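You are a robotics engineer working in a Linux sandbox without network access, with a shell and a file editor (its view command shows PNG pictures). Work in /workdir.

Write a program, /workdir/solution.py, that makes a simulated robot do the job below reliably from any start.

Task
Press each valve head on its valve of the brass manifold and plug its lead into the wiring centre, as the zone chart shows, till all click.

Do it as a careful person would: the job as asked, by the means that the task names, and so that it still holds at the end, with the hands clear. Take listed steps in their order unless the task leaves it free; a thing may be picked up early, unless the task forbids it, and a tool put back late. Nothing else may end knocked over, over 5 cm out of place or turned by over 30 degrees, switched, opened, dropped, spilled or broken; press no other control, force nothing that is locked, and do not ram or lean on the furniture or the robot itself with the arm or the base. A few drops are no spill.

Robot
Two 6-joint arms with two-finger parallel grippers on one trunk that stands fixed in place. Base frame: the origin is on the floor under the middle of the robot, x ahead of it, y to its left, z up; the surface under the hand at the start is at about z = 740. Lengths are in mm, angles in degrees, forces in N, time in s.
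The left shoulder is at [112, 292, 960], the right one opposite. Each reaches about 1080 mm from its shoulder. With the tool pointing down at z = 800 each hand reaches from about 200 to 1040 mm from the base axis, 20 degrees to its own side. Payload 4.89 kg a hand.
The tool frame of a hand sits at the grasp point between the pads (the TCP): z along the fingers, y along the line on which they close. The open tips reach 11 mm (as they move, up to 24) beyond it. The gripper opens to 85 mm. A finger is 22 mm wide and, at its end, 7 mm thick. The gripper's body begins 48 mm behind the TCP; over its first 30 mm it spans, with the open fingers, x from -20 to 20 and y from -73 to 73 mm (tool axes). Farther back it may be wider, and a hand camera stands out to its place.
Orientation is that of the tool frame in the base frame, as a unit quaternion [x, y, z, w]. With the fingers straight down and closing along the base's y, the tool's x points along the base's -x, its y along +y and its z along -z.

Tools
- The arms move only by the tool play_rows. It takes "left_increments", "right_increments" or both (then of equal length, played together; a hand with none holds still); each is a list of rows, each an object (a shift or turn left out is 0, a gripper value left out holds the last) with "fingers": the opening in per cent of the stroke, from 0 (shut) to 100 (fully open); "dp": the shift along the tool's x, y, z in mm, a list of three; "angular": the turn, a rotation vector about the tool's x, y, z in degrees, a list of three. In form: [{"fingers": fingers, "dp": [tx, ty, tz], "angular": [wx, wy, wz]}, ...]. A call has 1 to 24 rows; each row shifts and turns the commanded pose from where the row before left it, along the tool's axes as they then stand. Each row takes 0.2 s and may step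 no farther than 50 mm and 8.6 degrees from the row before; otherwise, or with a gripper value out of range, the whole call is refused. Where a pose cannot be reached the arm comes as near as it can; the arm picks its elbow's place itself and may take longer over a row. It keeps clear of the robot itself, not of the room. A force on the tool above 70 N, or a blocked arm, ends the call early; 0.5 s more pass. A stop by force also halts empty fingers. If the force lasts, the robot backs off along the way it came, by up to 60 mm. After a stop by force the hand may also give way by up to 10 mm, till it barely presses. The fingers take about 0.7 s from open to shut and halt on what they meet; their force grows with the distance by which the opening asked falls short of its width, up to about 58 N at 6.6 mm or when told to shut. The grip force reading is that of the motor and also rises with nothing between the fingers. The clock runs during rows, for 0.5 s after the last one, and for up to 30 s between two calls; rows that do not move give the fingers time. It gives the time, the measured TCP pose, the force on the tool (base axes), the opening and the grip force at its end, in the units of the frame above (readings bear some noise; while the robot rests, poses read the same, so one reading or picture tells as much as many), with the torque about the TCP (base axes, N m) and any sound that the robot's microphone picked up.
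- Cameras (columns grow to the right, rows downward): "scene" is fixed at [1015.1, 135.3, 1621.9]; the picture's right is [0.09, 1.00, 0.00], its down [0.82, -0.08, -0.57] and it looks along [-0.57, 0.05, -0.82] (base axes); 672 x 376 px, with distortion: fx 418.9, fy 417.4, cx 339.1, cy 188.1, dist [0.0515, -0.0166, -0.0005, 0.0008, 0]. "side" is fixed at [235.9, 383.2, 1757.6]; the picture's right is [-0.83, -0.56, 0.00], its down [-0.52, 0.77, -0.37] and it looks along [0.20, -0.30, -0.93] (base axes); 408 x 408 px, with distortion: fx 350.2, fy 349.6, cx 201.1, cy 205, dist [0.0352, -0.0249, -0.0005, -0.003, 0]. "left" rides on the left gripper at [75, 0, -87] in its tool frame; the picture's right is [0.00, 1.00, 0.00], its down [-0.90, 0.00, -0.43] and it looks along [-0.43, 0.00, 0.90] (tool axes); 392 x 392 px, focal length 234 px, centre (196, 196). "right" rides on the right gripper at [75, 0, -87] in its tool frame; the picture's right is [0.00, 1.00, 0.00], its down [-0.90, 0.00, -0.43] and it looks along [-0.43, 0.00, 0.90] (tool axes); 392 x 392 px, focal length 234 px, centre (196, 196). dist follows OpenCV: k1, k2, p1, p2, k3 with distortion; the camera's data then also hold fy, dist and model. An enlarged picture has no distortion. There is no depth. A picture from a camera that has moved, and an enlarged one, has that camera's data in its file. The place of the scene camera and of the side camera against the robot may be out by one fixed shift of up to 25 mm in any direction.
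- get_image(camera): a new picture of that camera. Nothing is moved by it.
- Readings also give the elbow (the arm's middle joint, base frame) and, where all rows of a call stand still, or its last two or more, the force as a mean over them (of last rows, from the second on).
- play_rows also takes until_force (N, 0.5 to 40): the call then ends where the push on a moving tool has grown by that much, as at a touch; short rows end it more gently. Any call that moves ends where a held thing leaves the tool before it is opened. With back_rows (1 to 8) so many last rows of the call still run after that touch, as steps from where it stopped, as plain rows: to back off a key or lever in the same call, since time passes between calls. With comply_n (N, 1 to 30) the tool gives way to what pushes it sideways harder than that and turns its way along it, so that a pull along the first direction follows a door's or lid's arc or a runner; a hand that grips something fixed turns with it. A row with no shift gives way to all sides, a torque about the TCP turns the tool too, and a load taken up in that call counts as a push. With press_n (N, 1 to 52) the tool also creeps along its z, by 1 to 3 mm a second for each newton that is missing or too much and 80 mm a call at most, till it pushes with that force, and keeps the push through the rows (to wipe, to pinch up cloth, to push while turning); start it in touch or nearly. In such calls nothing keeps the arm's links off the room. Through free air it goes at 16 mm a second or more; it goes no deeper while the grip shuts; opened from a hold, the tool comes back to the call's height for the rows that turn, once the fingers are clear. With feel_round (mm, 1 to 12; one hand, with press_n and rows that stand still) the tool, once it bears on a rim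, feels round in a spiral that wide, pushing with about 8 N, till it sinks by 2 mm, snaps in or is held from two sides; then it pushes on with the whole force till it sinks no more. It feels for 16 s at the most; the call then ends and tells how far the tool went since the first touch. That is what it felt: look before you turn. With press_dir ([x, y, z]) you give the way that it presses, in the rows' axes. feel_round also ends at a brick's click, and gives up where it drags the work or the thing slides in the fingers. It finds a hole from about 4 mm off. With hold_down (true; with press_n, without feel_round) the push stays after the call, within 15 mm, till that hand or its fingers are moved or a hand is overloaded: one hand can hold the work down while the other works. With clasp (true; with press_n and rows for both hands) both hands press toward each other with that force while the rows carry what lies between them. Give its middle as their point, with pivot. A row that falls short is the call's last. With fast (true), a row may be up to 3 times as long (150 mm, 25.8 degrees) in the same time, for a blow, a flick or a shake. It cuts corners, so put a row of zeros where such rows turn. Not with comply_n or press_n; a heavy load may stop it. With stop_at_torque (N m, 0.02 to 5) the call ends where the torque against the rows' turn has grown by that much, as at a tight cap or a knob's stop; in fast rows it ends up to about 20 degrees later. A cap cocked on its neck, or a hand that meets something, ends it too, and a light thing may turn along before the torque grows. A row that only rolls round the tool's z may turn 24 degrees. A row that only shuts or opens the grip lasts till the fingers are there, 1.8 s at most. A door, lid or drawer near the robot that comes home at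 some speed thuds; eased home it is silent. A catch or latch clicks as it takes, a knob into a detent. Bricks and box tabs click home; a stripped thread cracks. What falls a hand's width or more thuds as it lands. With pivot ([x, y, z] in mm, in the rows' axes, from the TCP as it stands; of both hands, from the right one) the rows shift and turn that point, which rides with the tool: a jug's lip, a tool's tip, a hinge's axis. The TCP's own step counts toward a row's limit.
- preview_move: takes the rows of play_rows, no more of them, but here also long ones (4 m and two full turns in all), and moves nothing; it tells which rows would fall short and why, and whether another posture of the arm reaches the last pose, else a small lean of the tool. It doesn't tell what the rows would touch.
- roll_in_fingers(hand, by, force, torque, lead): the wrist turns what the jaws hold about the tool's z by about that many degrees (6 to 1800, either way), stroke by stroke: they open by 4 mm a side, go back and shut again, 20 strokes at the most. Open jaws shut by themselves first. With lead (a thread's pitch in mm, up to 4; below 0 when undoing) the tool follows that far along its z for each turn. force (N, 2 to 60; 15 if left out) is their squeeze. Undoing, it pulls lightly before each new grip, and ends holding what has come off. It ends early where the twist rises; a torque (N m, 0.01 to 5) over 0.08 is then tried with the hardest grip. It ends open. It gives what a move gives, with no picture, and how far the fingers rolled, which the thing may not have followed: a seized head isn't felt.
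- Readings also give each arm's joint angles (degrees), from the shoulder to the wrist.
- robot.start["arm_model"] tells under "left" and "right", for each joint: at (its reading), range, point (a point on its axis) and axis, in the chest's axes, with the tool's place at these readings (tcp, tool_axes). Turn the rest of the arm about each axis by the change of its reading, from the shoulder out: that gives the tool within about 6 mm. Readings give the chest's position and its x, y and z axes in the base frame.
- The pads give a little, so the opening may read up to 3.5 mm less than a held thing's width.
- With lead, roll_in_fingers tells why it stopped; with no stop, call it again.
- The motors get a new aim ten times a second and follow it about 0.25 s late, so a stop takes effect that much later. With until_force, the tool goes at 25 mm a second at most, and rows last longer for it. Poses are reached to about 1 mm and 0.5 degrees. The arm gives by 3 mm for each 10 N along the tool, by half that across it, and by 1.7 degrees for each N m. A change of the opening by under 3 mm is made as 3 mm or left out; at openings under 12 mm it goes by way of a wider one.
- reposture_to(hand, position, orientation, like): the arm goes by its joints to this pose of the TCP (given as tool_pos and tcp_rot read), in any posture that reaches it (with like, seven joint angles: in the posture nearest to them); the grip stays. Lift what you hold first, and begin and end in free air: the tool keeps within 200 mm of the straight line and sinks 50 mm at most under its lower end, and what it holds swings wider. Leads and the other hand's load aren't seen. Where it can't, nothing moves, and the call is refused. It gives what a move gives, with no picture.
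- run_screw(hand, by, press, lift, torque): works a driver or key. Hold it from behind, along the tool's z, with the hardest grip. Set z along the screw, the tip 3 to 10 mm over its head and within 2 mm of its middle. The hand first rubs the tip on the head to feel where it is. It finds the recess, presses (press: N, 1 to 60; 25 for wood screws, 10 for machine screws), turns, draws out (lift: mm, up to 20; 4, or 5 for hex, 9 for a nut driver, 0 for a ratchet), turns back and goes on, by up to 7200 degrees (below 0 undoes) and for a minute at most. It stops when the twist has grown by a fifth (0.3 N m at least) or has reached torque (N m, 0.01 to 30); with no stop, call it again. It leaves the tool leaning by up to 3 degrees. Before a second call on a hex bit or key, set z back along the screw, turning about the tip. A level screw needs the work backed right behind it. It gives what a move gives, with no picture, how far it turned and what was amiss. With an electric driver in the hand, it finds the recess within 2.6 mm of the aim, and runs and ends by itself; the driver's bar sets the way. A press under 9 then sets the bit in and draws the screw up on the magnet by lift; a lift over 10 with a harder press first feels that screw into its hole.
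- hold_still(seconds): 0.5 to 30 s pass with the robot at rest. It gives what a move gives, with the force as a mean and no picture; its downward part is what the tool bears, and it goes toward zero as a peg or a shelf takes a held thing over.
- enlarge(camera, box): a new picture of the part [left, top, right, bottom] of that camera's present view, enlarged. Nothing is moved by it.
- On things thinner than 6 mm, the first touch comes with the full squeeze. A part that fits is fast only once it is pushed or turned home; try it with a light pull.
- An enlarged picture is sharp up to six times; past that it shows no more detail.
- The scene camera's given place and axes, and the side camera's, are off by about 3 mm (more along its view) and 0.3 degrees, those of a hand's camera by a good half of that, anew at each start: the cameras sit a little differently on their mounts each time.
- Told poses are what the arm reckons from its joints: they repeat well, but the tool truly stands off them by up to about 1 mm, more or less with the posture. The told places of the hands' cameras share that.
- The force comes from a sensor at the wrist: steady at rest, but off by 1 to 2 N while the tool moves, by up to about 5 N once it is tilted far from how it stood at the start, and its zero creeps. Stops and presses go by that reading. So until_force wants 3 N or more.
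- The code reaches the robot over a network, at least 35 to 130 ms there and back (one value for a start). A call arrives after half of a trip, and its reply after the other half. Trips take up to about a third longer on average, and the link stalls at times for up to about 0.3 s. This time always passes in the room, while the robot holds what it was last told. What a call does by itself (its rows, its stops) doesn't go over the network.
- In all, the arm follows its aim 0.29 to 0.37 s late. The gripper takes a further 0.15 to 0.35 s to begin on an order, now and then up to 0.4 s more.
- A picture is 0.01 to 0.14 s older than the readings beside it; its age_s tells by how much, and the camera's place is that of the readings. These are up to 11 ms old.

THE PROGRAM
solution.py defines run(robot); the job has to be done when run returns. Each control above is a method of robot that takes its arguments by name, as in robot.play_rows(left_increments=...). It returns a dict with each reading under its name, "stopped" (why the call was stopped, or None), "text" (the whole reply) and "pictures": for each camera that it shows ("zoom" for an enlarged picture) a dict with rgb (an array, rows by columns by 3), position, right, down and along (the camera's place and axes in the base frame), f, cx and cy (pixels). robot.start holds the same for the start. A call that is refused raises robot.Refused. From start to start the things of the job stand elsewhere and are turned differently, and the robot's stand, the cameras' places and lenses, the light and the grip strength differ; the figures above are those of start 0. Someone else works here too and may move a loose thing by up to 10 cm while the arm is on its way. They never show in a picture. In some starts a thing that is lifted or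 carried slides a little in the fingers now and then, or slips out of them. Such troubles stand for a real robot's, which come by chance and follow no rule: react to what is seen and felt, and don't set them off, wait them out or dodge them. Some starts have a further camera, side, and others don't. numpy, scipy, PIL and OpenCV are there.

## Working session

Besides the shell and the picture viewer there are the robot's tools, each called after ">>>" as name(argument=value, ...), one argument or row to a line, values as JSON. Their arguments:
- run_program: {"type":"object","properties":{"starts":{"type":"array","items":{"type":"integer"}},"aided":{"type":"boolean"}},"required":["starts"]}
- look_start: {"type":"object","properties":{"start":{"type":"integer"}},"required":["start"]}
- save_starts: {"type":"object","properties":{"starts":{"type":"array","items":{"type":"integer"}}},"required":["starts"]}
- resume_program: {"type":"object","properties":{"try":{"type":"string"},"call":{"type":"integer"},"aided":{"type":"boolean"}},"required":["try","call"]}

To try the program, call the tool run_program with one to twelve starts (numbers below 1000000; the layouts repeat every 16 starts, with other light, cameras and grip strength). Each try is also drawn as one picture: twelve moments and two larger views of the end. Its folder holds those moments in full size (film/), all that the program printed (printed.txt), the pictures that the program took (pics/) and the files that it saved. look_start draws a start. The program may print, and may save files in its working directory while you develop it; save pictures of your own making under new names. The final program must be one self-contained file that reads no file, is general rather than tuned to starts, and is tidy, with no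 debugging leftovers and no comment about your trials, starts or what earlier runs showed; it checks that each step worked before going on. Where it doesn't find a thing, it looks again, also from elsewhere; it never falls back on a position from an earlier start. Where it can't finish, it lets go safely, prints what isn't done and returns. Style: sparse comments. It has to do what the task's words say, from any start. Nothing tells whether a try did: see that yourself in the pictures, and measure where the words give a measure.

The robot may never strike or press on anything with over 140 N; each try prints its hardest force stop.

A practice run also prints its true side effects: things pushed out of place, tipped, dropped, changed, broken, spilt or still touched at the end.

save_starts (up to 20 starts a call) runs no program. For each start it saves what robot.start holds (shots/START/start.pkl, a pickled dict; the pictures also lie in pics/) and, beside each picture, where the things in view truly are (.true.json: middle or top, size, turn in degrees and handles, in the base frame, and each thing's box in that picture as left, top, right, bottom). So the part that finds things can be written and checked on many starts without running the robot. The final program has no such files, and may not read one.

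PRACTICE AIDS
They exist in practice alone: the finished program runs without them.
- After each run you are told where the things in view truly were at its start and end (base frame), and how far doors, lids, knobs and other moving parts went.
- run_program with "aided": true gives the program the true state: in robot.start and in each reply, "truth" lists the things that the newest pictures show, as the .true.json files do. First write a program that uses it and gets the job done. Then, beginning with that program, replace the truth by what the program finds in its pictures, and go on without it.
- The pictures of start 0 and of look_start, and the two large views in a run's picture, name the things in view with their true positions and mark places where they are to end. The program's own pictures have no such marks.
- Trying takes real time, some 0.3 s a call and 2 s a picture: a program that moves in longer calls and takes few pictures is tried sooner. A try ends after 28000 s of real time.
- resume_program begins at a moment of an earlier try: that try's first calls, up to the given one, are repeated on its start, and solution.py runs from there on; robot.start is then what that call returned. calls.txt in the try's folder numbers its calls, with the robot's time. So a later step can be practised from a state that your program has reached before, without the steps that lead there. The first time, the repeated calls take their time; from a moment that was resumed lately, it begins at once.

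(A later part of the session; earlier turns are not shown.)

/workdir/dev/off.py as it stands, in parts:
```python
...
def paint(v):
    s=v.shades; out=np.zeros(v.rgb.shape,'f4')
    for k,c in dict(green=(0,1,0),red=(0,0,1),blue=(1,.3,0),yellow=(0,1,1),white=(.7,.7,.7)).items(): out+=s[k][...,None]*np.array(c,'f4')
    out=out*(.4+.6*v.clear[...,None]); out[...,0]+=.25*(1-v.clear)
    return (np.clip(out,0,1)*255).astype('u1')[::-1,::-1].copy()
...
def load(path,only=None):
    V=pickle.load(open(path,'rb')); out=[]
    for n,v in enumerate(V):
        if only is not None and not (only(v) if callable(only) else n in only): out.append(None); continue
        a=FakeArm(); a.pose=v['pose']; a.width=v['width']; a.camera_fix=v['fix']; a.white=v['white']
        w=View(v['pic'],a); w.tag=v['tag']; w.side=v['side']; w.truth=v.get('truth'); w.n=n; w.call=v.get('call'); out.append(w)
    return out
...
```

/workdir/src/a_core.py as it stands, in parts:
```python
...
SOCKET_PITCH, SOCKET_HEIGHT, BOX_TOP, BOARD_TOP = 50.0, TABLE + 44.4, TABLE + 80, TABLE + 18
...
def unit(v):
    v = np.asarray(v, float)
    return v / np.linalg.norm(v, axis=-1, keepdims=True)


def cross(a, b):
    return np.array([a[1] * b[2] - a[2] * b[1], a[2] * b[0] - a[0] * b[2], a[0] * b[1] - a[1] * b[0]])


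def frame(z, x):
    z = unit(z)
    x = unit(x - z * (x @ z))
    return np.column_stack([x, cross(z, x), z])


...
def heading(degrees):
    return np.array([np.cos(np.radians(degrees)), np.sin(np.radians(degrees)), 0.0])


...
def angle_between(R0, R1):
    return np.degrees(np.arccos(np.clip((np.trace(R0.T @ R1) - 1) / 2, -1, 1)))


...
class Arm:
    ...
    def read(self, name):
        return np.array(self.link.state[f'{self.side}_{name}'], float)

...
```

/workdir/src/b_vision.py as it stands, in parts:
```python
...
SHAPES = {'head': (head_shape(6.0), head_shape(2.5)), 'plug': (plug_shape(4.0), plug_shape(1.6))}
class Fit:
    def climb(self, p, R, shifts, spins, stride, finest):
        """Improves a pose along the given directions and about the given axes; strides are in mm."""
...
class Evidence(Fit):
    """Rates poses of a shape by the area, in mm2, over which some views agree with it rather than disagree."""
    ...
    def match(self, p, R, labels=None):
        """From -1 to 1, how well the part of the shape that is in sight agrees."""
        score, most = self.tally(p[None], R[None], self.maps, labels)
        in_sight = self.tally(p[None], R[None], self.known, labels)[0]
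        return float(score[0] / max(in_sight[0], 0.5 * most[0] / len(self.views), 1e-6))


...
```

View /workdir/tmp/a.png

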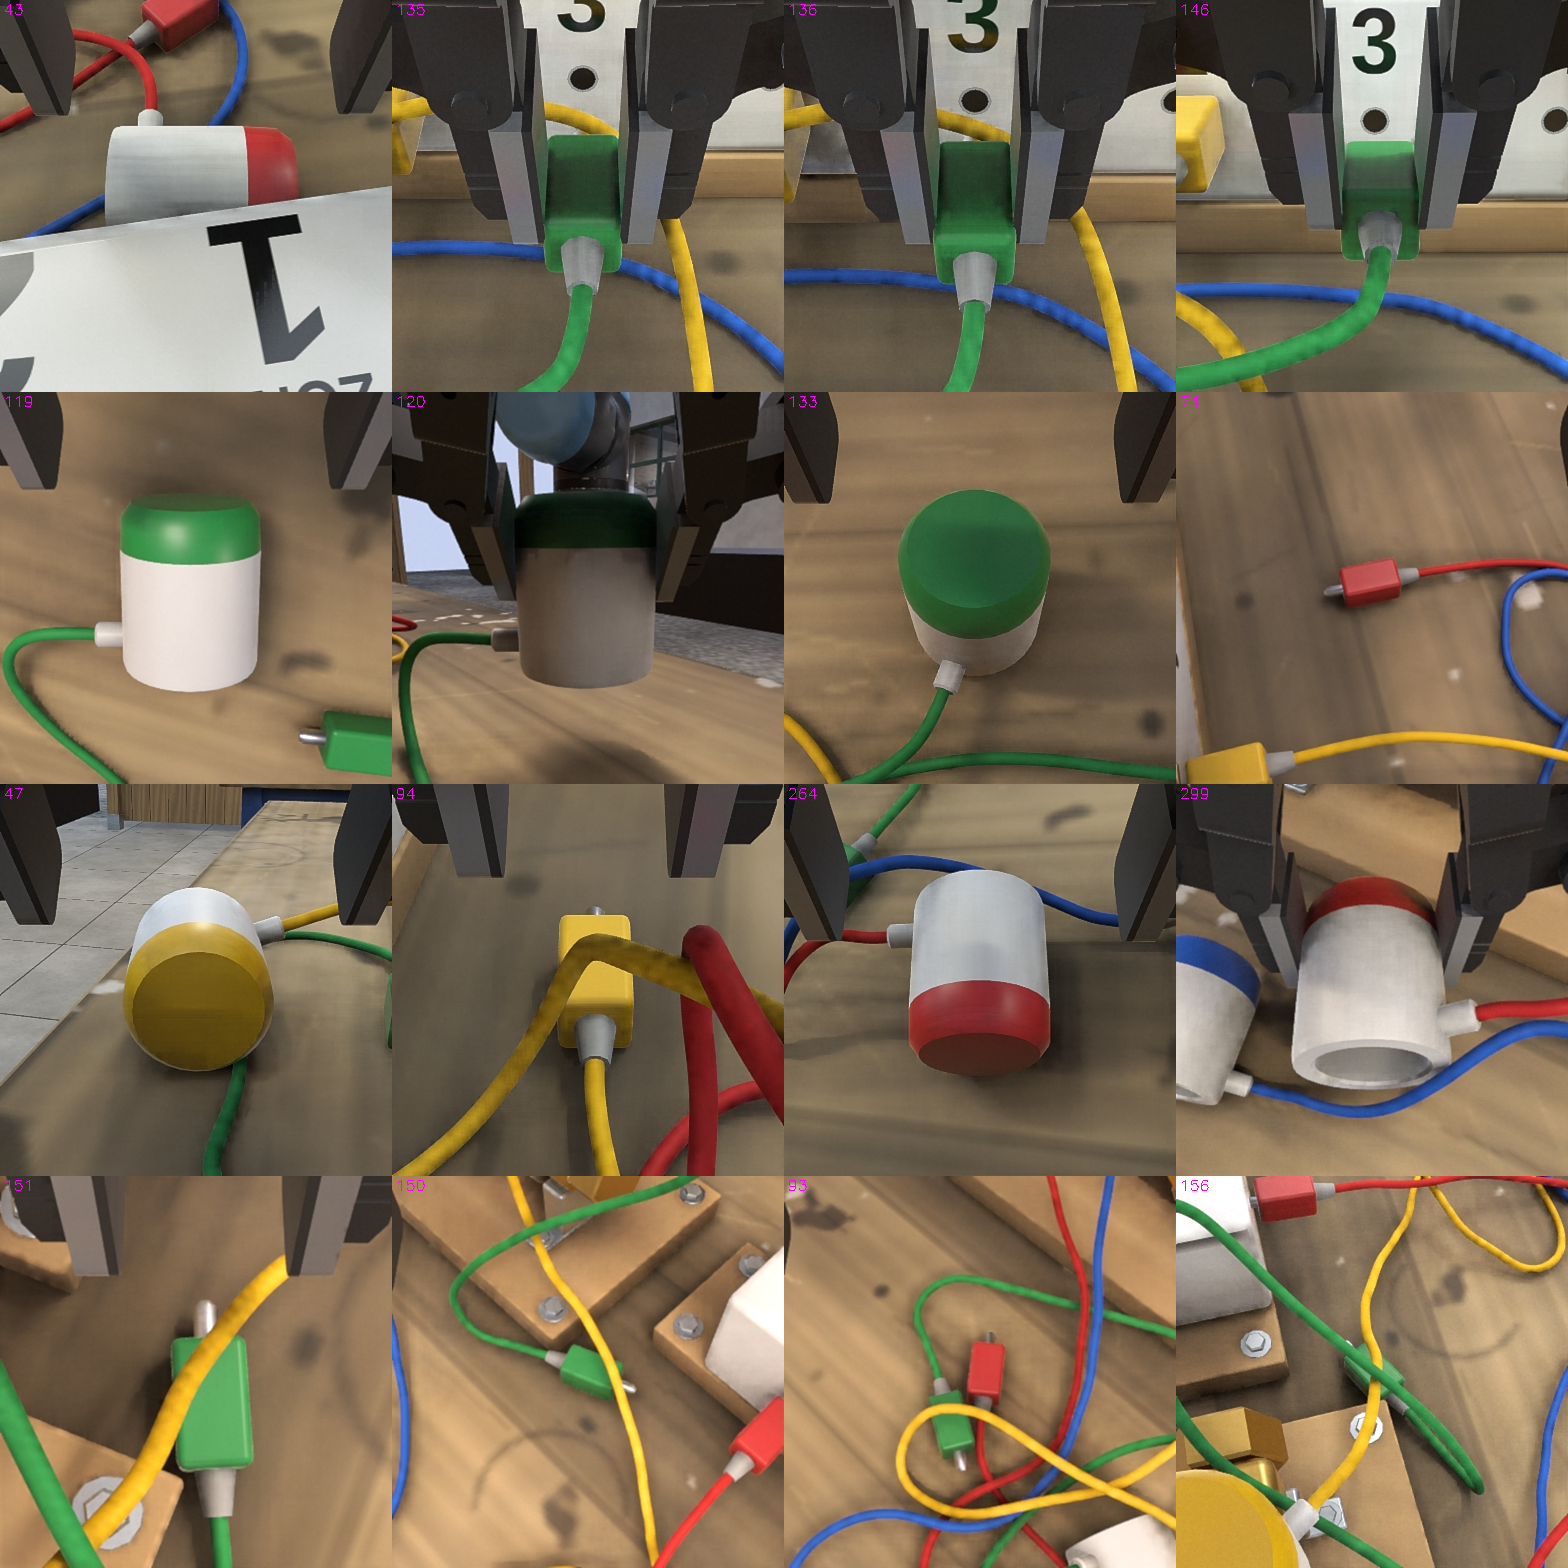

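```bash
cd /workdir && cat src/b_vision.py
```

```text
# ---------------------------------------------------------------- pictures

def finger_reach(opening):
    return 24.5 - 13.0 * (min(opening, STROKE) / STROKE) ** 2.8


def gripper_parts(opening):
    """Corners of the convex parts of the gripper that its own camera sees, in the tool frame."""
    tip, half = finger_reach(opening), opening / 2
    parts = [box_corners((-20, -45, -85), (20, 45, -47))]
    for side in (-1, 1):
        parts.append(box_corners((-12, side * (half - 0.5), tip - 42), (12, side * (half + 14), tip + 1)))
        parts.append(np.vstack([box_corners((-20, side * half, tip - 60), (20, side * (half + 35), tip - 36)),
                                box_corners((-20, side * 5, -85), (20, side * 75, -70))]))
    return parts


class View:
    """A hand camera's picture, with how well each pixel suits each colour."""

    def __init__(self, picture, arm):
        self.picture, self.arm = picture, arm
        self.rgb = np.asarray(picture['rgb'], np.float32) / 255
        self.f, self.centre = picture['f'], np.array([picture['cx'], picture['cy']]) - 0.5
        self.tool, self.opening = arm.pose, arm.width
        self.adjust(arm.camera_fix)
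        self.clear = 1 - self.outline([self.tool[0] + part @ self.tool[1].T for part in gripper_parts(self.opening)])
        self._shades = None

    def adjust(self, fix):
        axes = np.column_stack([self.picture[name] for name in ('right', 'down', 'along')])
        self.place = self.picture['position'] + axes @ fix[:3]
        self.axes = axes @ Rotation.from_rotvec(fix[3:], degrees=True).as_matrix()

    def project(self, points):
        local = (points - self.place) @ self.axes
        return self.centre + self.f * local[..., :2] / np.maximum(local[..., 2:], 5)

    def rays(self, pixels):
        flat = (np.asarray(pixels, float) - self.centre) / self.f
        return np.concatenate([flat, np.ones_like(flat[..., :1])], axis=-1) @ self.axes.T

    def on_level(self, pixels, z):
        rays = self.rays(pixels)
        return self.place + rays * (z - self.place[2]) / np.minimum(rays[..., 2:], -1e-3)

    def sample(self, image, points, outside=0.0):
        pixels = self.project(points).astype(np.float32)
        return cv2.remap(image, pixels, None, cv2.INTER_LINEAR, borderValue=(outside,) * 3)

    def outline(self, parts):
        """The pixels that convex parts, each given by its corners, cover."""
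        mask = np.zeros(self.rgb.shape[:2], np.uint8)
        for corners in parts:
            pixels = np.clip(self.project(corners), -2000, 2000)
            cv2.fillConvexPoly(mask, cv2.convexHull(np.round(pixels * 8).astype(np.int32)), 1, shift=3)
        return mask.astype(np.float32)

    @property
    def shades(self):
        if self._shades is None:
            clipped = ramp(self.rgb.min(axis=2, keepdims=True), 0.8, 0.95)
            gain = (1 - clipped) / self.arm.white.astype(np.float32) + clipped
            rgb = cv2.GaussianBlur(self.rgb * gain, (0, 0), 0.6)
            hue, saturation, value = cv2.split(cv2.cvtColor(rgb, cv2.COLOR_RGB2HSV))
            lit = ramp(value, 0.07, 0.14)

            def tint(middle, width, least):
                return ramp(abs(wrap(hue - middle)), width * 1.4, width) * ramp(saturation, least, least + 0.12) * lit

            # Gloss makes yellow nearly as pale as the wood, but leaves it much stronger in green over blue.
            amber = rgb[..., 1] - rgb[..., 2]
            wood = max(np.median(np.append(amber[(abs(hue - 35) < 5) & (saturation > 0.15)], 0)), 0.07)
            glossy = tint(56, 14, 0.2) * ramp(amber / wood, 2.0, 2.6)
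            self._shades = {'green': tint(135, 35, 0.22), 'red': tint(352, 18, 0.32), 'blue': tint(222, 22, 0.27),
                            'yellow': np.maximum(tint(50, 11, 0.48), glossy), 'wood': tint(35, 12, 0.1), 'value': value,
                            'white': ramp(saturation, 0.24, 0.14) * ramp(value, 0.16, 0.28)}
        return self._shades


def level_grid(middle, half_x, half_y, step, z):
    xs, ys = np.meshgrid(np.arange(-half_x, half_x, step), np.arange(-half_y, half_y, step), indexing='ij')
    return np.stack([middle[0] + xs, middle[1] + ys, np.full(xs.shape, z)], axis=-1)


def white_point(views):
    """The colour cast of a camera, from the white and grey things that it shows."""
    pixels = np.vstack([cv2.blur(view.rgb, (3, 3))[view.clear > 0] for view in views])
    pixels = pixels[(pixels.max(axis=1) < 0.97) & (pixels.min(axis=1) > 0.4)]
    tints = pixels / pixels.mean(axis=1, keepdims=True)
    white = np.ones(3)
    for width in (0.15, 0.09, 0.06):
        near = np.abs(tints - white).max(axis=1) < width
        if near.sum() > 200:
            white = np.median(tints[near], axis=0)
    return white


def calibrate(views, middle):
    """The shift and turn of a hand camera on its mount that makes the bench's grain agree between its views."""
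    grid = level_grid(middle, 150, 170, 1.0, TABLE)
    maps, valid = [], []
    for view in views:
        grey = view.sample(view.rgb.mean(axis=2), grid)
        detail = cv2.GaussianBlur(grey, (0, 0), 1.2) - cv2.GaussianBlur(grey, (0, 0), 5)
        spread = np.sqrt(cv2.GaussianBlur(detail ** 2, (0, 0), 10)) + 0.003
        maps.append(np.clip(128 + 40 * detail / spread, 0, 255).astype(np.uint8))
        bare = view.clear * (sum(view.shades[colour] for colour in COLOURS) < 0.3)
        valid.append(cv2.erode((view.sample(bare, grid) > 0.99).astype(np.uint8), np.ones((25, 25), np.uint8)))
    pairs = []
    for i, j in itertools.combinations(range(len(views)), 2):
        corners = cv2.goodFeaturesToTrack(maps[i], 120, 0.05, 10, mask=valid[i] & valid[j], blockSize=9)
        if corners is None:
            continue
        moved, found, error = cv2.calcOpticalFlowPyrLK(maps[i], maps[j], corners, None, winSize=(23, 23), maxLevel=1)
        good = (found[:, 0] > 0) & (error[:, 0] < 20) & (np.linalg.norm(moved - corners, axis=2)[:, 0] < 10)
        spots = [grid[0, 0] + np.column_stack([c[good, 0, ::-1], np.zeros(good.sum())]) for c in (corners, moved)]
        pairs.append((views[i], views[i].project(spots[0]), views[j], views[j].project(spots[1])))
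    if sum(len(pair[1]) for pair in pairs) < 25:
        return np.zeros(6)

    def misfit(fix):
        for view in views:
            view.adjust(fix)
        gaps = [(a.on_level(pa, TABLE) - b.on_level(pb, TABLE))[:, :2].ravel() for a, pa, b, pb in pairs]
        gaps = np.concatenate(gaps)
        return np.concatenate([np.arcsinh(gaps / 0.3) * 0.5, fix / np.array([2, 2, 3, 0.12, 0.12, 0.12])])

    fix = least_squares(misfit, np.zeros(6), loss='soft_l1').x
    misfit(fix)
    return fix


# ---------------------------------------------------------------- shapes

def patches(label, points, normals, area, weight=1.0):
    points = np.reshape(points, (-1, 3))
    return [(label, points, np.broadcast_to(normals, points.shape), np.full(len(points), area * weight))]


def spread(low, high, step):
    count = max(1, int(round(abs(high - low) / step)))
    return low + (np.arange(count) + 0.5) * (high - low) / count, abs(high - low) / count


def lathe(label, start, end, step, weight=1.0):
    """Patches of the surface swept by the line from start to end, each a (radius, z), about the z axis."""
    (r0, z0), (r1, z1) = start, end
    length = np.hypot(r1 - r0, z1 - z0)
    found = []
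    for share in spread(0, 1, step / length)[0]:
        radius = r0 + share * (r1 - r0)
        angles, arc = spread(0, 2 * np.pi, min(step / radius, 1.0))
        out = np.column_stack([np.cos(angles), np.sin(angles), 0 * angles])
        found += patches(label, out * radius + Z * (z0 + share * (z1 - z0)), (out * (z1 - z0) + Z * (r0 - r1)) / length,
                         arc * radius * spread(0, length, step)[1], weight)
    return found


def block(label, low, high, step, weight=1.0):
    found = []
    for axis, side in itertools.product(range(3), (-1, 1)):
        spans = [spread(a, b, step) for a, b in zip(low, high)]
        spans[axis] = np.array([high[axis] if side > 0 else low[axis]]), 1.0
        points = np.array(list(itertools.product(*(span[0] for span in spans))))
        found += patches(label, points, side * np.eye(3)[axis], np.prod([span[1] for span in spans]), weight)
    return found


def band(label, half_x, half_y, width, z, step, weight=1.0, middle=0.0):
    """A flat frame about a rectangle."""
    points = level_grid((middle + step / 2, step / 2), half_x + width, half_y + width, step, z).reshape(-1, 3)
    outside = (abs(points[:, 0] - middle) > half_x) | (abs(points[:, 1]) > half_y)
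    return patches(label, points[outside], Z, step ** 2, weight)


def moved(parts, offset):
    return [(label, points + offset, normals, areas) for label, points, normals, areas in parts]


class Shape:
    """A convex thing as patches of surface; a label says what colour a patch has, 'own' being the thing's."""

    def __init__(self, step, *parts):
        self.step, self.groups = step, {}
        found = sum(parts, [])
        for label in dict.fromkeys(part[0] for part in found):
            self.groups[label] = [np.concatenate([part[k] for part in found if part[0] == label]).astype(np.float32)
                                  for k in (1, 2, 3)]


def head_shape(step):
    low, high, radius = -HEAD_LENGTH / 2, HEAD_LENGTH / 2, HEAD_RADIUS
    seam = high - CAP_LENGTH
    return Shape(step, lathe('white', (0, low), (radius, low), step, 0.3),
                 lathe('white', (radius, low), (radius, seam), step, 0.5),
                 lathe('own', (radius, seam), (radius, high - 6), step),
                 lathe('own', (radius, high - 6), (radius - 4, high), step),
                 lathe('own', (radius - 4, high), (0, high), step))


def plug_shape(step):
    half, end = PLUG_WIDTH / 2 - 0.3, PLUG_LENGTH / 2 - 0.3
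    return Shape(step, block('own', (-half, -half, -end), (half, half, end), step),
                 lathe('own', (2.2, -end - 23), (2.2, -end - 11), step, 0.7),
                 lathe('white', (3, -end - 10), (4.5, -end - 3), step, 0.5),
                 lathe('white', (2.5, end + 3), (2.5, end + PIN_LENGTH), step, 0.3))


SHAPES = {'head': (head_shape(6.0), head_shape(2.5)), 'plug': (plug_shape(4.0), plug_shape(1.6))}


class Fit:
    def climb(self, p, R, shifts, spins, stride, finest):
        """Improves a pose along the given directions and about the given axes; strides are in mm."""
        moves = np.array([[*s, 0, 0, 0] for s in shifts] + [[0, 0, 0, *s] for s in spins], float)
        mixes = [m for m in itertools.product((0, 1, -1), repeat=len(moves)) if np.count_nonzero(m) <= 2]
        moves = np.array(mixes) @ moves
        for _ in range(80):
            places = p + stride * moves[:, :3]
            turns = Rotation.from_rotvec(stride * moves[:, 3:]).as_matrix() @ R
            scores = self.rate(places, turns)
            best = int(np.argmax(scores))
            p, R = places[best], turns[best]
            if best == 0:
                stride /= 2
                if stride < finest:
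                    break
        return p, R, scores[best]


class Evidence(Fit):
    """Rates poses of a shape by the area, in mm2, over which some views agree with it rather than disagree."""

    def __init__(self, views, shape, colour=None, near=None, claimed=()):
        """claimed lists (colour, corners) of other things: that colour counts for nothing where they are."""
        self.shape, self.views, self.near, self.maps, self.known = shape, views, near, [], []
        for view in views:
            shades = view.shades
            known = view.clear
            if colour:
                others = np.minimum(1, sum(shades[c] for c in COLOURS if c != colour))
                fringe = cv2.dilate(others, np.ones((2 * round(view.f / 234) + 1,) * 2))
                known = known * np.maximum(1 - fringe, shades[colour])
            distance = np.linalg.norm(view.place - near) if near is not None else view.place[2] - TABLE
            maps = {}
            for label in shape.groups:
                name = label.removeprefix('not ').replace('own', str(colour))
                agrees = 1 - 2 * shades[name] if label.startswith('not ') else 2 * shades[name] - 1
                agrees = np.minimum(agrees, 1 - view.outline([corners for c, corners in claimed if c == name]))
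                maps[label] = cv2.GaussianBlur((agrees * known).astype(np.float32), (0, 0),
                                               max(0.4 * shape.step * view.f / distance, 0.5))
            self.maps.append(maps)
            self.known.append(dict.fromkeys(maps, known.astype(np.float32)))

    def tally(self, places, turns, images, labels=None):
        """For a batch of poses, the sum of the images over the shape's visible area, and that area."""
        score, most = np.zeros(len(places)), np.zeros(len(places))
        for view, maps in zip(self.views, images):
            eyes = np.einsum('nij,ni->nj', turns, view.place - places).astype(np.float32)
            to_camera = (turns.transpose(0, 2, 1) @ view.axes).astype(np.float32)
            origins = ((places - view.place) @ view.axes).astype(np.float32)
            for label in labels or maps:
                points, normals, areas = self.shape.groups[label]
                local = points @ to_camera + origins[:, None]
                depth = np.maximum(local[..., 2:], 5)
                pixels = (view.centre + view.f * local[..., :2] / depth).astype(np.float32)
                scale = depth.mean(axis=1) if self.near is None else (self.near - view.place) @ view.axes[:, 2]
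                seen = np.maximum(eyes @ normals.T - np.sum(points * normals, axis=1), 0) * areas
                seen *= scale ** 2 / depth[..., 0] ** 3
                score += np.sum(seen * cv2.remap(maps[label], pixels, None, cv2.INTER_LINEAR), axis=1)
                most += seen.sum(axis=1)
        return score / len(self.views), most / len(self.views)

    def rate(self, places, turns):
        return np.concatenate([self.tally(places[k:k + 1500], turns[k:k + 1500], self.maps)[0]
                               for k in range(0, len(places), 1500)])

    def match(self, p, R, labels=None):
        """From -1 to 1, how well the part of the shape that is in sight agrees."""
        score, most = self.tally(p[None], R[None], self.maps, labels)
        in_sight = self.tally(p[None], R[None], self.known, labels)[0]
        return float(score[0] / max(in_sight[0], 0.5 * most[0] / len(self.views), 1e-6))


def rim(radius, z, *slopes):
    """A round edge, as points, tangents and the normals of its two faces; a slope is a normal's (outward, z)."""
    out = np.array([heading(angle) for angle in spread(0, 360, 110 / radius)[0]])
    return out * radius + Z * z, np.cross(Z, out), *(out * outward + Z * up for outward, up in slopes)


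def ridge(start, end, *normals):
    points = start + np.outer(spread(0, 1, 1.5 / np.linalg.norm(end - start))[0], end - start)
    return points, *(np.broadcast_to(vector, points.shape) for vector in (unit(end - start), *normals))


def plug_edges():
    half, axes = np.array([PLUG_WIDTH, PLUG_WIDTH, PLUG_LENGTH]) / 2 - 0.4, np.eye(3)
    edges, end = [], PLUG_LENGTH / 2
    for k, first, second in itertools.product(range(3), (-1, 1), (-1, 1)):
        a, b = first * axes[k - 1], second * axes[k - 2]
        edges.append(ridge((a + b - 0.85 * axes[k]) * half, (a + b + 0.85 * axes[k]) * half, a, b))
    for side in (-Y, Y):
        edges.append(ridge(4.4 * side - Z * end, 3 * side - Z * (end + 10), -Z, X))
        edges.append(ridge(2.5 * side + Z * end, 2.5 * side + Z * (end + PIN_LENGTH - 1), Z, Z))
    return edges + [rim(4.4, -end, (1, -1), (1, -1)), rim(3, -end - 10, (1, -1), (1, 0))]


EDGES = {'plug': plug_edges(),
         'head': [rim(HEAD_RADIUS - 0.3, -HEAD_LENGTH / 2, (1, 0), (0, -1)), rim(CAP_RADIUS, HEAD_LENGTH / 2, (1, 0.3), (0, 1)),
                  rim(HEAD_RADIUS, HEAD_LENGTH / 2 - CAP_LENGTH, (1, 0), (1, 0.15))]}


class Edges(Fit):
    """Rates poses of a thing, from 0 to 1, by the contrast that a picture shows along its edges."""

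    def __init__(self, view, kind, blur):
        self.view, self.edges = view, [np.concatenate(part).astype(np.float32) for part in zip(*EDGES[kind])]
        rgb = cv2.GaussianBlur(view.rgb, (0, 0), blur) + 0.02
        total = rgb.sum(axis=2, keepdims=True)
        features = np.dstack([9 * rgb / total, np.log(total)])
        du, dv = (cv2.Sobel(features, -1, *order, scale=blur / 8) for order in ((1, 0), (0, 1)))
        self.map = np.dstack([(du * du).sum(axis=2), 2 * (du * dv).sum(axis=2), (dv * dv).sum(axis=2), view.clear])

    def rate(self, places, turns):
        view, (points, tangents, *normals) = self.view, self.edges
        eyes = np.einsum('nij,ni->nj', turns, view.place - places)
        facing = np.max([eyes @ n.T - np.sum(points * n, axis=1) for n in normals], axis=0) > 0
        spots = places[:, None] + points @ turns.transpose(0, 2, 1)
        pixels = view.project(spots)
        dv, du = np.moveaxis((view.project(spots + tangents @ turns.transpose(0, 2, 1)) - pixels) * [1, -1], -1, 0)
        uu, uv, vv, clear = np.moveaxis(cv2.remap(self.map, pixels.astype(np.float32), None, cv2.INTER_LINEAR), -1, 0)
        length = np.hypot(du, dv) + 1e-6
        contrast = np.sqrt(np.maximum(uu * du * du + uv * du * dv + vv * dv * dv, 0)) / length
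        weights = length * facing * clear
        return np.sum(weights * contrast / (contrast + 0.1), axis=1) / (weights.sum(axis=1) + 20)
```

```bash
cd /workdir && cat > tmp/fa.py <<'E'
exec(open('/workdir/dev/off.py').read())
def cp(run,n,kind,colour,p0,ax):
    view=load(f'/workdir/runs/{run}/views.pkl',[n])[n]
    p0=np.array(p0,float); R0=frame(heading(ax),Z); p,R=p0,R0
    for shape,stride in zip(SHAPES[kind],(3,1)):
        ev=Evidence([view],shape,colour,p0,[]); p,R,_=ev.climb(p,R,[X,Y],[Z/25],stride,stride/8)
    print(run,n,'d',p-p0,'aside',np.linalg.norm(cross(p-p0,unit(p-view.place))).round(1),'turn',angle_between(R,R0).round(1),'match',ev.match(p,R),ev.match(p0,R0),ev.match(p0,R0,['own']))
    return view
a=cp('015_start10',43,'head','red',[474.3,-129.8,761.3],82)
b=cp('015_start3',47,'head','yellow',[390,67.9,761.3],-77)
c=load('/workdir/runs/015_start11/views.pkl',[120])[120]
d=load('/workdir/runs/015_start3/views.pkl',[136])[136]
cv2.imwrite('/workdir/tmp/a.png',np.hstack([paint(v) for v in (a,b,c,d)]))
for run,ns,box in(('015_start1',[175,176],(699.4,-200)),('015_start10',[165,166],(499.2,-200.8)),('015_start11',[152,153],(599.8,-299.3))):
    V=load(f'/workdir/runs/{run}/views.pkl',ns); V=[V[n] for n in ns]
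    for colour,dy in(('red',75),('yellow',25),('green',-25),('blue',-75)):
        p0=np.array([box[0]-14,box[1]+dy,SOCKET_HEIGHT]); R0=frame(X,Z)
        ev=Evidence(V,SHAPES['plug'][1],colour,p0,[])
        p=ev.climb(p0,R0,[X],[],2,.1)[0]; q,R,_=ev.climb(p0,R0,np.eye(3),[X/10,Y/16,Z/16],1,.1)
        print(run,colour,p-p0,q-p0,round(ev.match(p,R0,['own']),2))
E
python3 tmp/fa.py
```

```text
015_start10 43 d [ 0.  -0.4  0. ] aside 0.4 turn 2.6 match 0.5615865360248833 0.5520999179824703 0.028537613951189814
015_start3 47 d [-6.4  0.5  0. ] aside 6.1 turn 22.3 match 0.9167120284957531 0.88453579553906 0.9152489361556059
015_start1 red [-3.4  0.   0. ] [-2.5  0.2 -1.4] 0.74
015_start1 yellow [0.1 0.  0. ] [ 0.2  0.  -0.4] 0.66
015_start1 green [0.5 0.  0. ] [ 0.5 -0.2  0. ] 0.66
015_start1 blue [0.2 0.  0. ] [ 0.4  0.  -0.2] 0.7
015_start10 red [0.1 0.  0. ] [ 0.5 -0.1 -0.8] 0.69
015_start10 yellow [-0.8  0.   0. ] [-0.6 -0.4 -0.1] 0.62
015_start10 green [0.2 0.  0. ] [-0.5  0.   1.2] 0.64
015_start10 blue [0.8 0.  0. ] [0.5 0.  0.6] 0.7
015_start11 red [-0.5  0.   0. ] [-0.5 -0.2 -0.4] 0.71
015_start11 yellow [-0.4  0.   0. ] [-0.8  0.   1. ] 0.63
015_start11 green [0.2 0.  0. ] [-0.1  0.1  1.2] 0.64
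015_start11 blue [0.8 0.  0. ] [ 0.9  0.1 -0.5] 0.7
```

View /workdir/tmp/a.png

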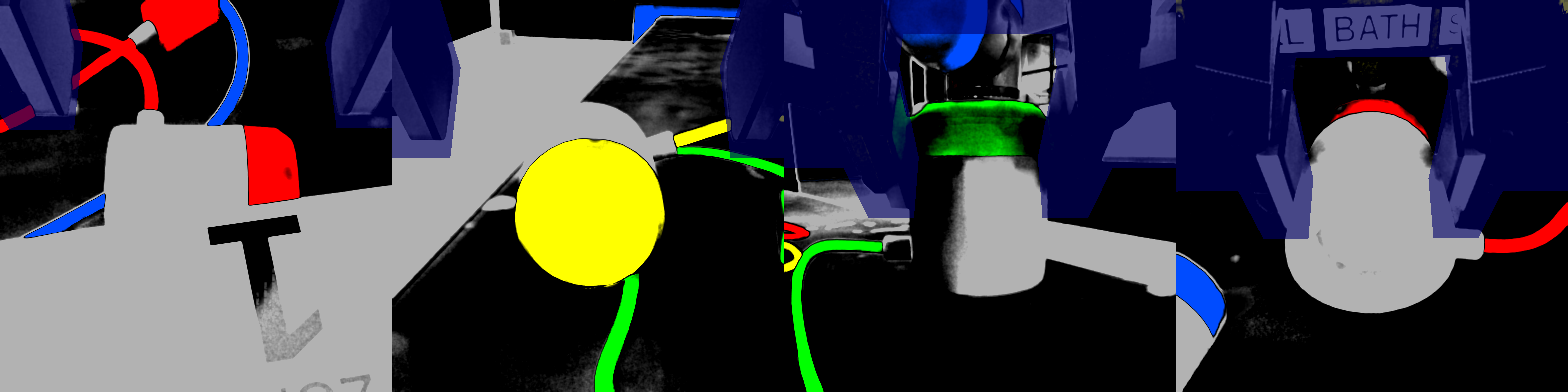

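```bash
cd /workdir && sed -n '/^class Bench/,$p' src/c_fixtures.py | head -120
```

```text
class Bench:
    """The fixed things on the bench, and the valve and the socket that belong to each colour."""

    def __init__(self, link):
        self.link = link
        self.manifold, self.box, self.chart, self.edge = persist(self.find_fixtures)
        self.tune(link.left, self.manifold[0])
        self.manifold = persist(self.measure_manifold)
        self.tune(link.right, self.box[0])
        self.box = persist(self.measure_box)
        self.valves, self.sockets = persist(self.read_assignment)
        self.lay_out()

    def find_fixtures(self, back, aside, up):
        views = self.link.scan([np.array([500.0, y, TABLE]) for y in (300, 80, -80, -300)], 2 * back, 480 + up, aside)
        ahead = self.link.scan([np.array([400.0, y, TABLE]) for y in (100, -100)], back, 430 + up, aside, lean=45)
        for arm in self.link.arms:
            arm.white = white_point([view for view in views + ahead if view.arm is arm])
        chart = find_fixed('chart', ahead, chart_shape, (24, 10), (850, 0, CHART_MIDDLE), CHART_TILT)
        claimed, middle = [('white', chart_corners(*chart))], (650, 0, TABLE)
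        manifold = find_fixed('manifold', views, lambda step: valve_shape(step, VALVES), (8, 3), middle, claimed=claimed)
        box = find_fixed('wiring centre', views, box_shape, (16, 5), middle, claimed=claimed)
        front = np.array([manifold[0][0] - 330, 0, TABLE])
        return manifold, box, chart, find_edge(self.link.scan([front + Y * 150], -40, 400 + up, aside, lean=-20)[0], front)

    def tune(self, arm, fixture):
        self.link.use(arm)
        middle = fixture - X * 170
        views = [arm.peer(middle, back, up, yaw=yaw)
                 for back, up, yaw in ((100, 270, 85), (190, 330, 0), (60, 200, 0), (-20, 290, 0), (100, 270, -85))]
        arm.camera_fix = calibrate(views, middle)

    def measure_manifold(self, back, aside, up):
        arm, (p, R), spots = self.link.use(self.link.left), self.manifold, {}
        for pair in ((0, 1), (2, 3)):
            middle = p + R @ VALVES[list(pair)].mean(axis=0)
            view = arm.peer(middle, 20 + back / 2, 200 + up, aside / 2, span=150)
            evidence = Evidence([view], valve_shape(1.5), near=middle)
            for k in pair:
                spot = evidence.climb(p + R @ VALVES[k], R, [X, Y], [], 2, 0.1)[0]
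                if evidence.match(spot, R) > 0.55:
                    spots[k] = spot
        return fit_row(spots, VALVES)

    def measure_box(self, back, aside, up):
        arm, (p, R), spots = self.link.use(self.link.right), self.box, {}
        for pair in ((0, 1), (2, 3)):
            view = arm.peer(p + R @ SOCKETS[list(pair)].mean(axis=0), 170 + back, 170 + up, aside, lean=15, span=130)
            sighted = {k: sight_socket(view, p + R @ SOCKETS[k], R, 8) for k in pair}
            spots.update({k: spot for k, spot in sighted.items() if spot is not None})
        return fit_row(spots, SOCKETS)

    def read_assignment(self, back, aside, up):
        arm, (p, R), digits = self.link.use(self.link.right), self.box, []
        sockets = p + SOCKETS @ R.T
        for pair in (sockets[:2], sockets[2:]):
            view = arm.peer(pair.mean(axis=0) + Z * 20, 190 + back, 130 + up, aside, lean=25, span=130)
            digits += [read_digit(view, socket, R) for socket in pair]

        arm, (p, R), labels = self.link.use(self.link.left), self.manifold, []
        valves = p + VALVES @ R.T
        for pair in (valves[:2], valves[2:]):
            view = arm.peer(pair.mean(axis=0) - Z * 35, 200 + back, 130 + up, aside, lean=25, span=150)
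            labels += [read_label(view, valve, R) for valve in pair]

        p, R = self.chart
        view = arm.peer(p, 430 + back, 290 + up, aside, yaw=bearing(-R[:, 2]), lean=50, span=480)
        p, R, _ = Evidence([view], chart_shape(6), near=p).climb(p, R, [X, Y], [Z / 100], 4, 0.3)
        rooms, zones = zip(*read_chart(view, p, R).values())
        return (dict(zip(COLOURS, valves[list(pair_up(rooms, labels))])),
                dict(zip(COLOURS, sockets[list(pair_up(zones, digits))])))

    def lay_out(self):
        """Works out what the fixed things hide in pictures, what room they take and what room they leave."""
        def part(pose, low, high):
            return pose[0] + box_corners(low, high) @ pose[1].T

        top = BOARD_TOP - TABLE
        bar = part(self.manifold, (-19, -152, top), (19, 152, 84))
        valves = part(self.manifold, (-20, -113, top), (20, 113, VALVE_TOP - TABLE))
        case = part(self.box, (0, -BOX_HALF, top), (BOX_DEPTH, BOX_HALF, BOX_TOP - TABLE))
        self.claims = [('yellow', bar), ('white', bar), ('white', valves), ('white', case)]
        self.claims += [(colour, chart_corners(*self.chart)) for colour in (*COLOURS, 'white')]
        manifold = [bar, valves, part(self.manifold, (-66, -171, 0), (66, 171, top + 1)),
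                    part(self.manifold, (-38, -122, 0), (0, 122, top + 8)), part(self.manifold, (0, -105, 0), (66, 105, 60))]
        self.obstacles = [obstacle(points, self.manifold[1][:, 0]) for points in manifold]
        self.obstacles += [obstacle(points, self.box[1][:, 0]) for points in (case, part(self.box, (-4, -146, 0), (80, 146, top + 1)))]
        for low in np.linspace(-CHART_HALF[0], CHART_HALF[0], 6)[:-1]:
            face = part(self.chart, (low - 25, -CHART_HALF[1] - 5, -60), (low + 60, CHART_HALF[1] + 5, 8))
            self.obstacles.append(obstacle(face, self.chart[1][:, 2]))
        self.obstacles.append(obstacle(box_corners((-100, -520, 0), (min(190, self.edge), 520, TABLE + 57))))
        self.middle = np.array([self.edge + 190, (self.manifold[0][1] + self.box[0][1]) / 2, TABLE])
        spots = level_grid(self.middle, 140, 400, 10.0, TABLE).reshape(-1, 3)
        self.spots = spots[spots[:, 0] < min(self.manifold[0][0], self.box[0][0]) - 70]

    def home(self, kind, colour):
        """The pose of a fitted plug, or of a fitted head with its lead leaving toward the front and the sockets."""
        if kind == 'plug':
            inward = self.box[1][:, 0]
            return self.sockets[colour] - inward * PLUG_LENGTH / 2, frame(inward, Z)
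        lead = -0.82 * self.manifold[1][:, 0] + 0.57 * unit(self.box[0] - self.manifold[0])
        return at_height(self.valves[colour], VALVE_SEAT + HEAD_LENGTH / 2), frame(Z, lead)
```

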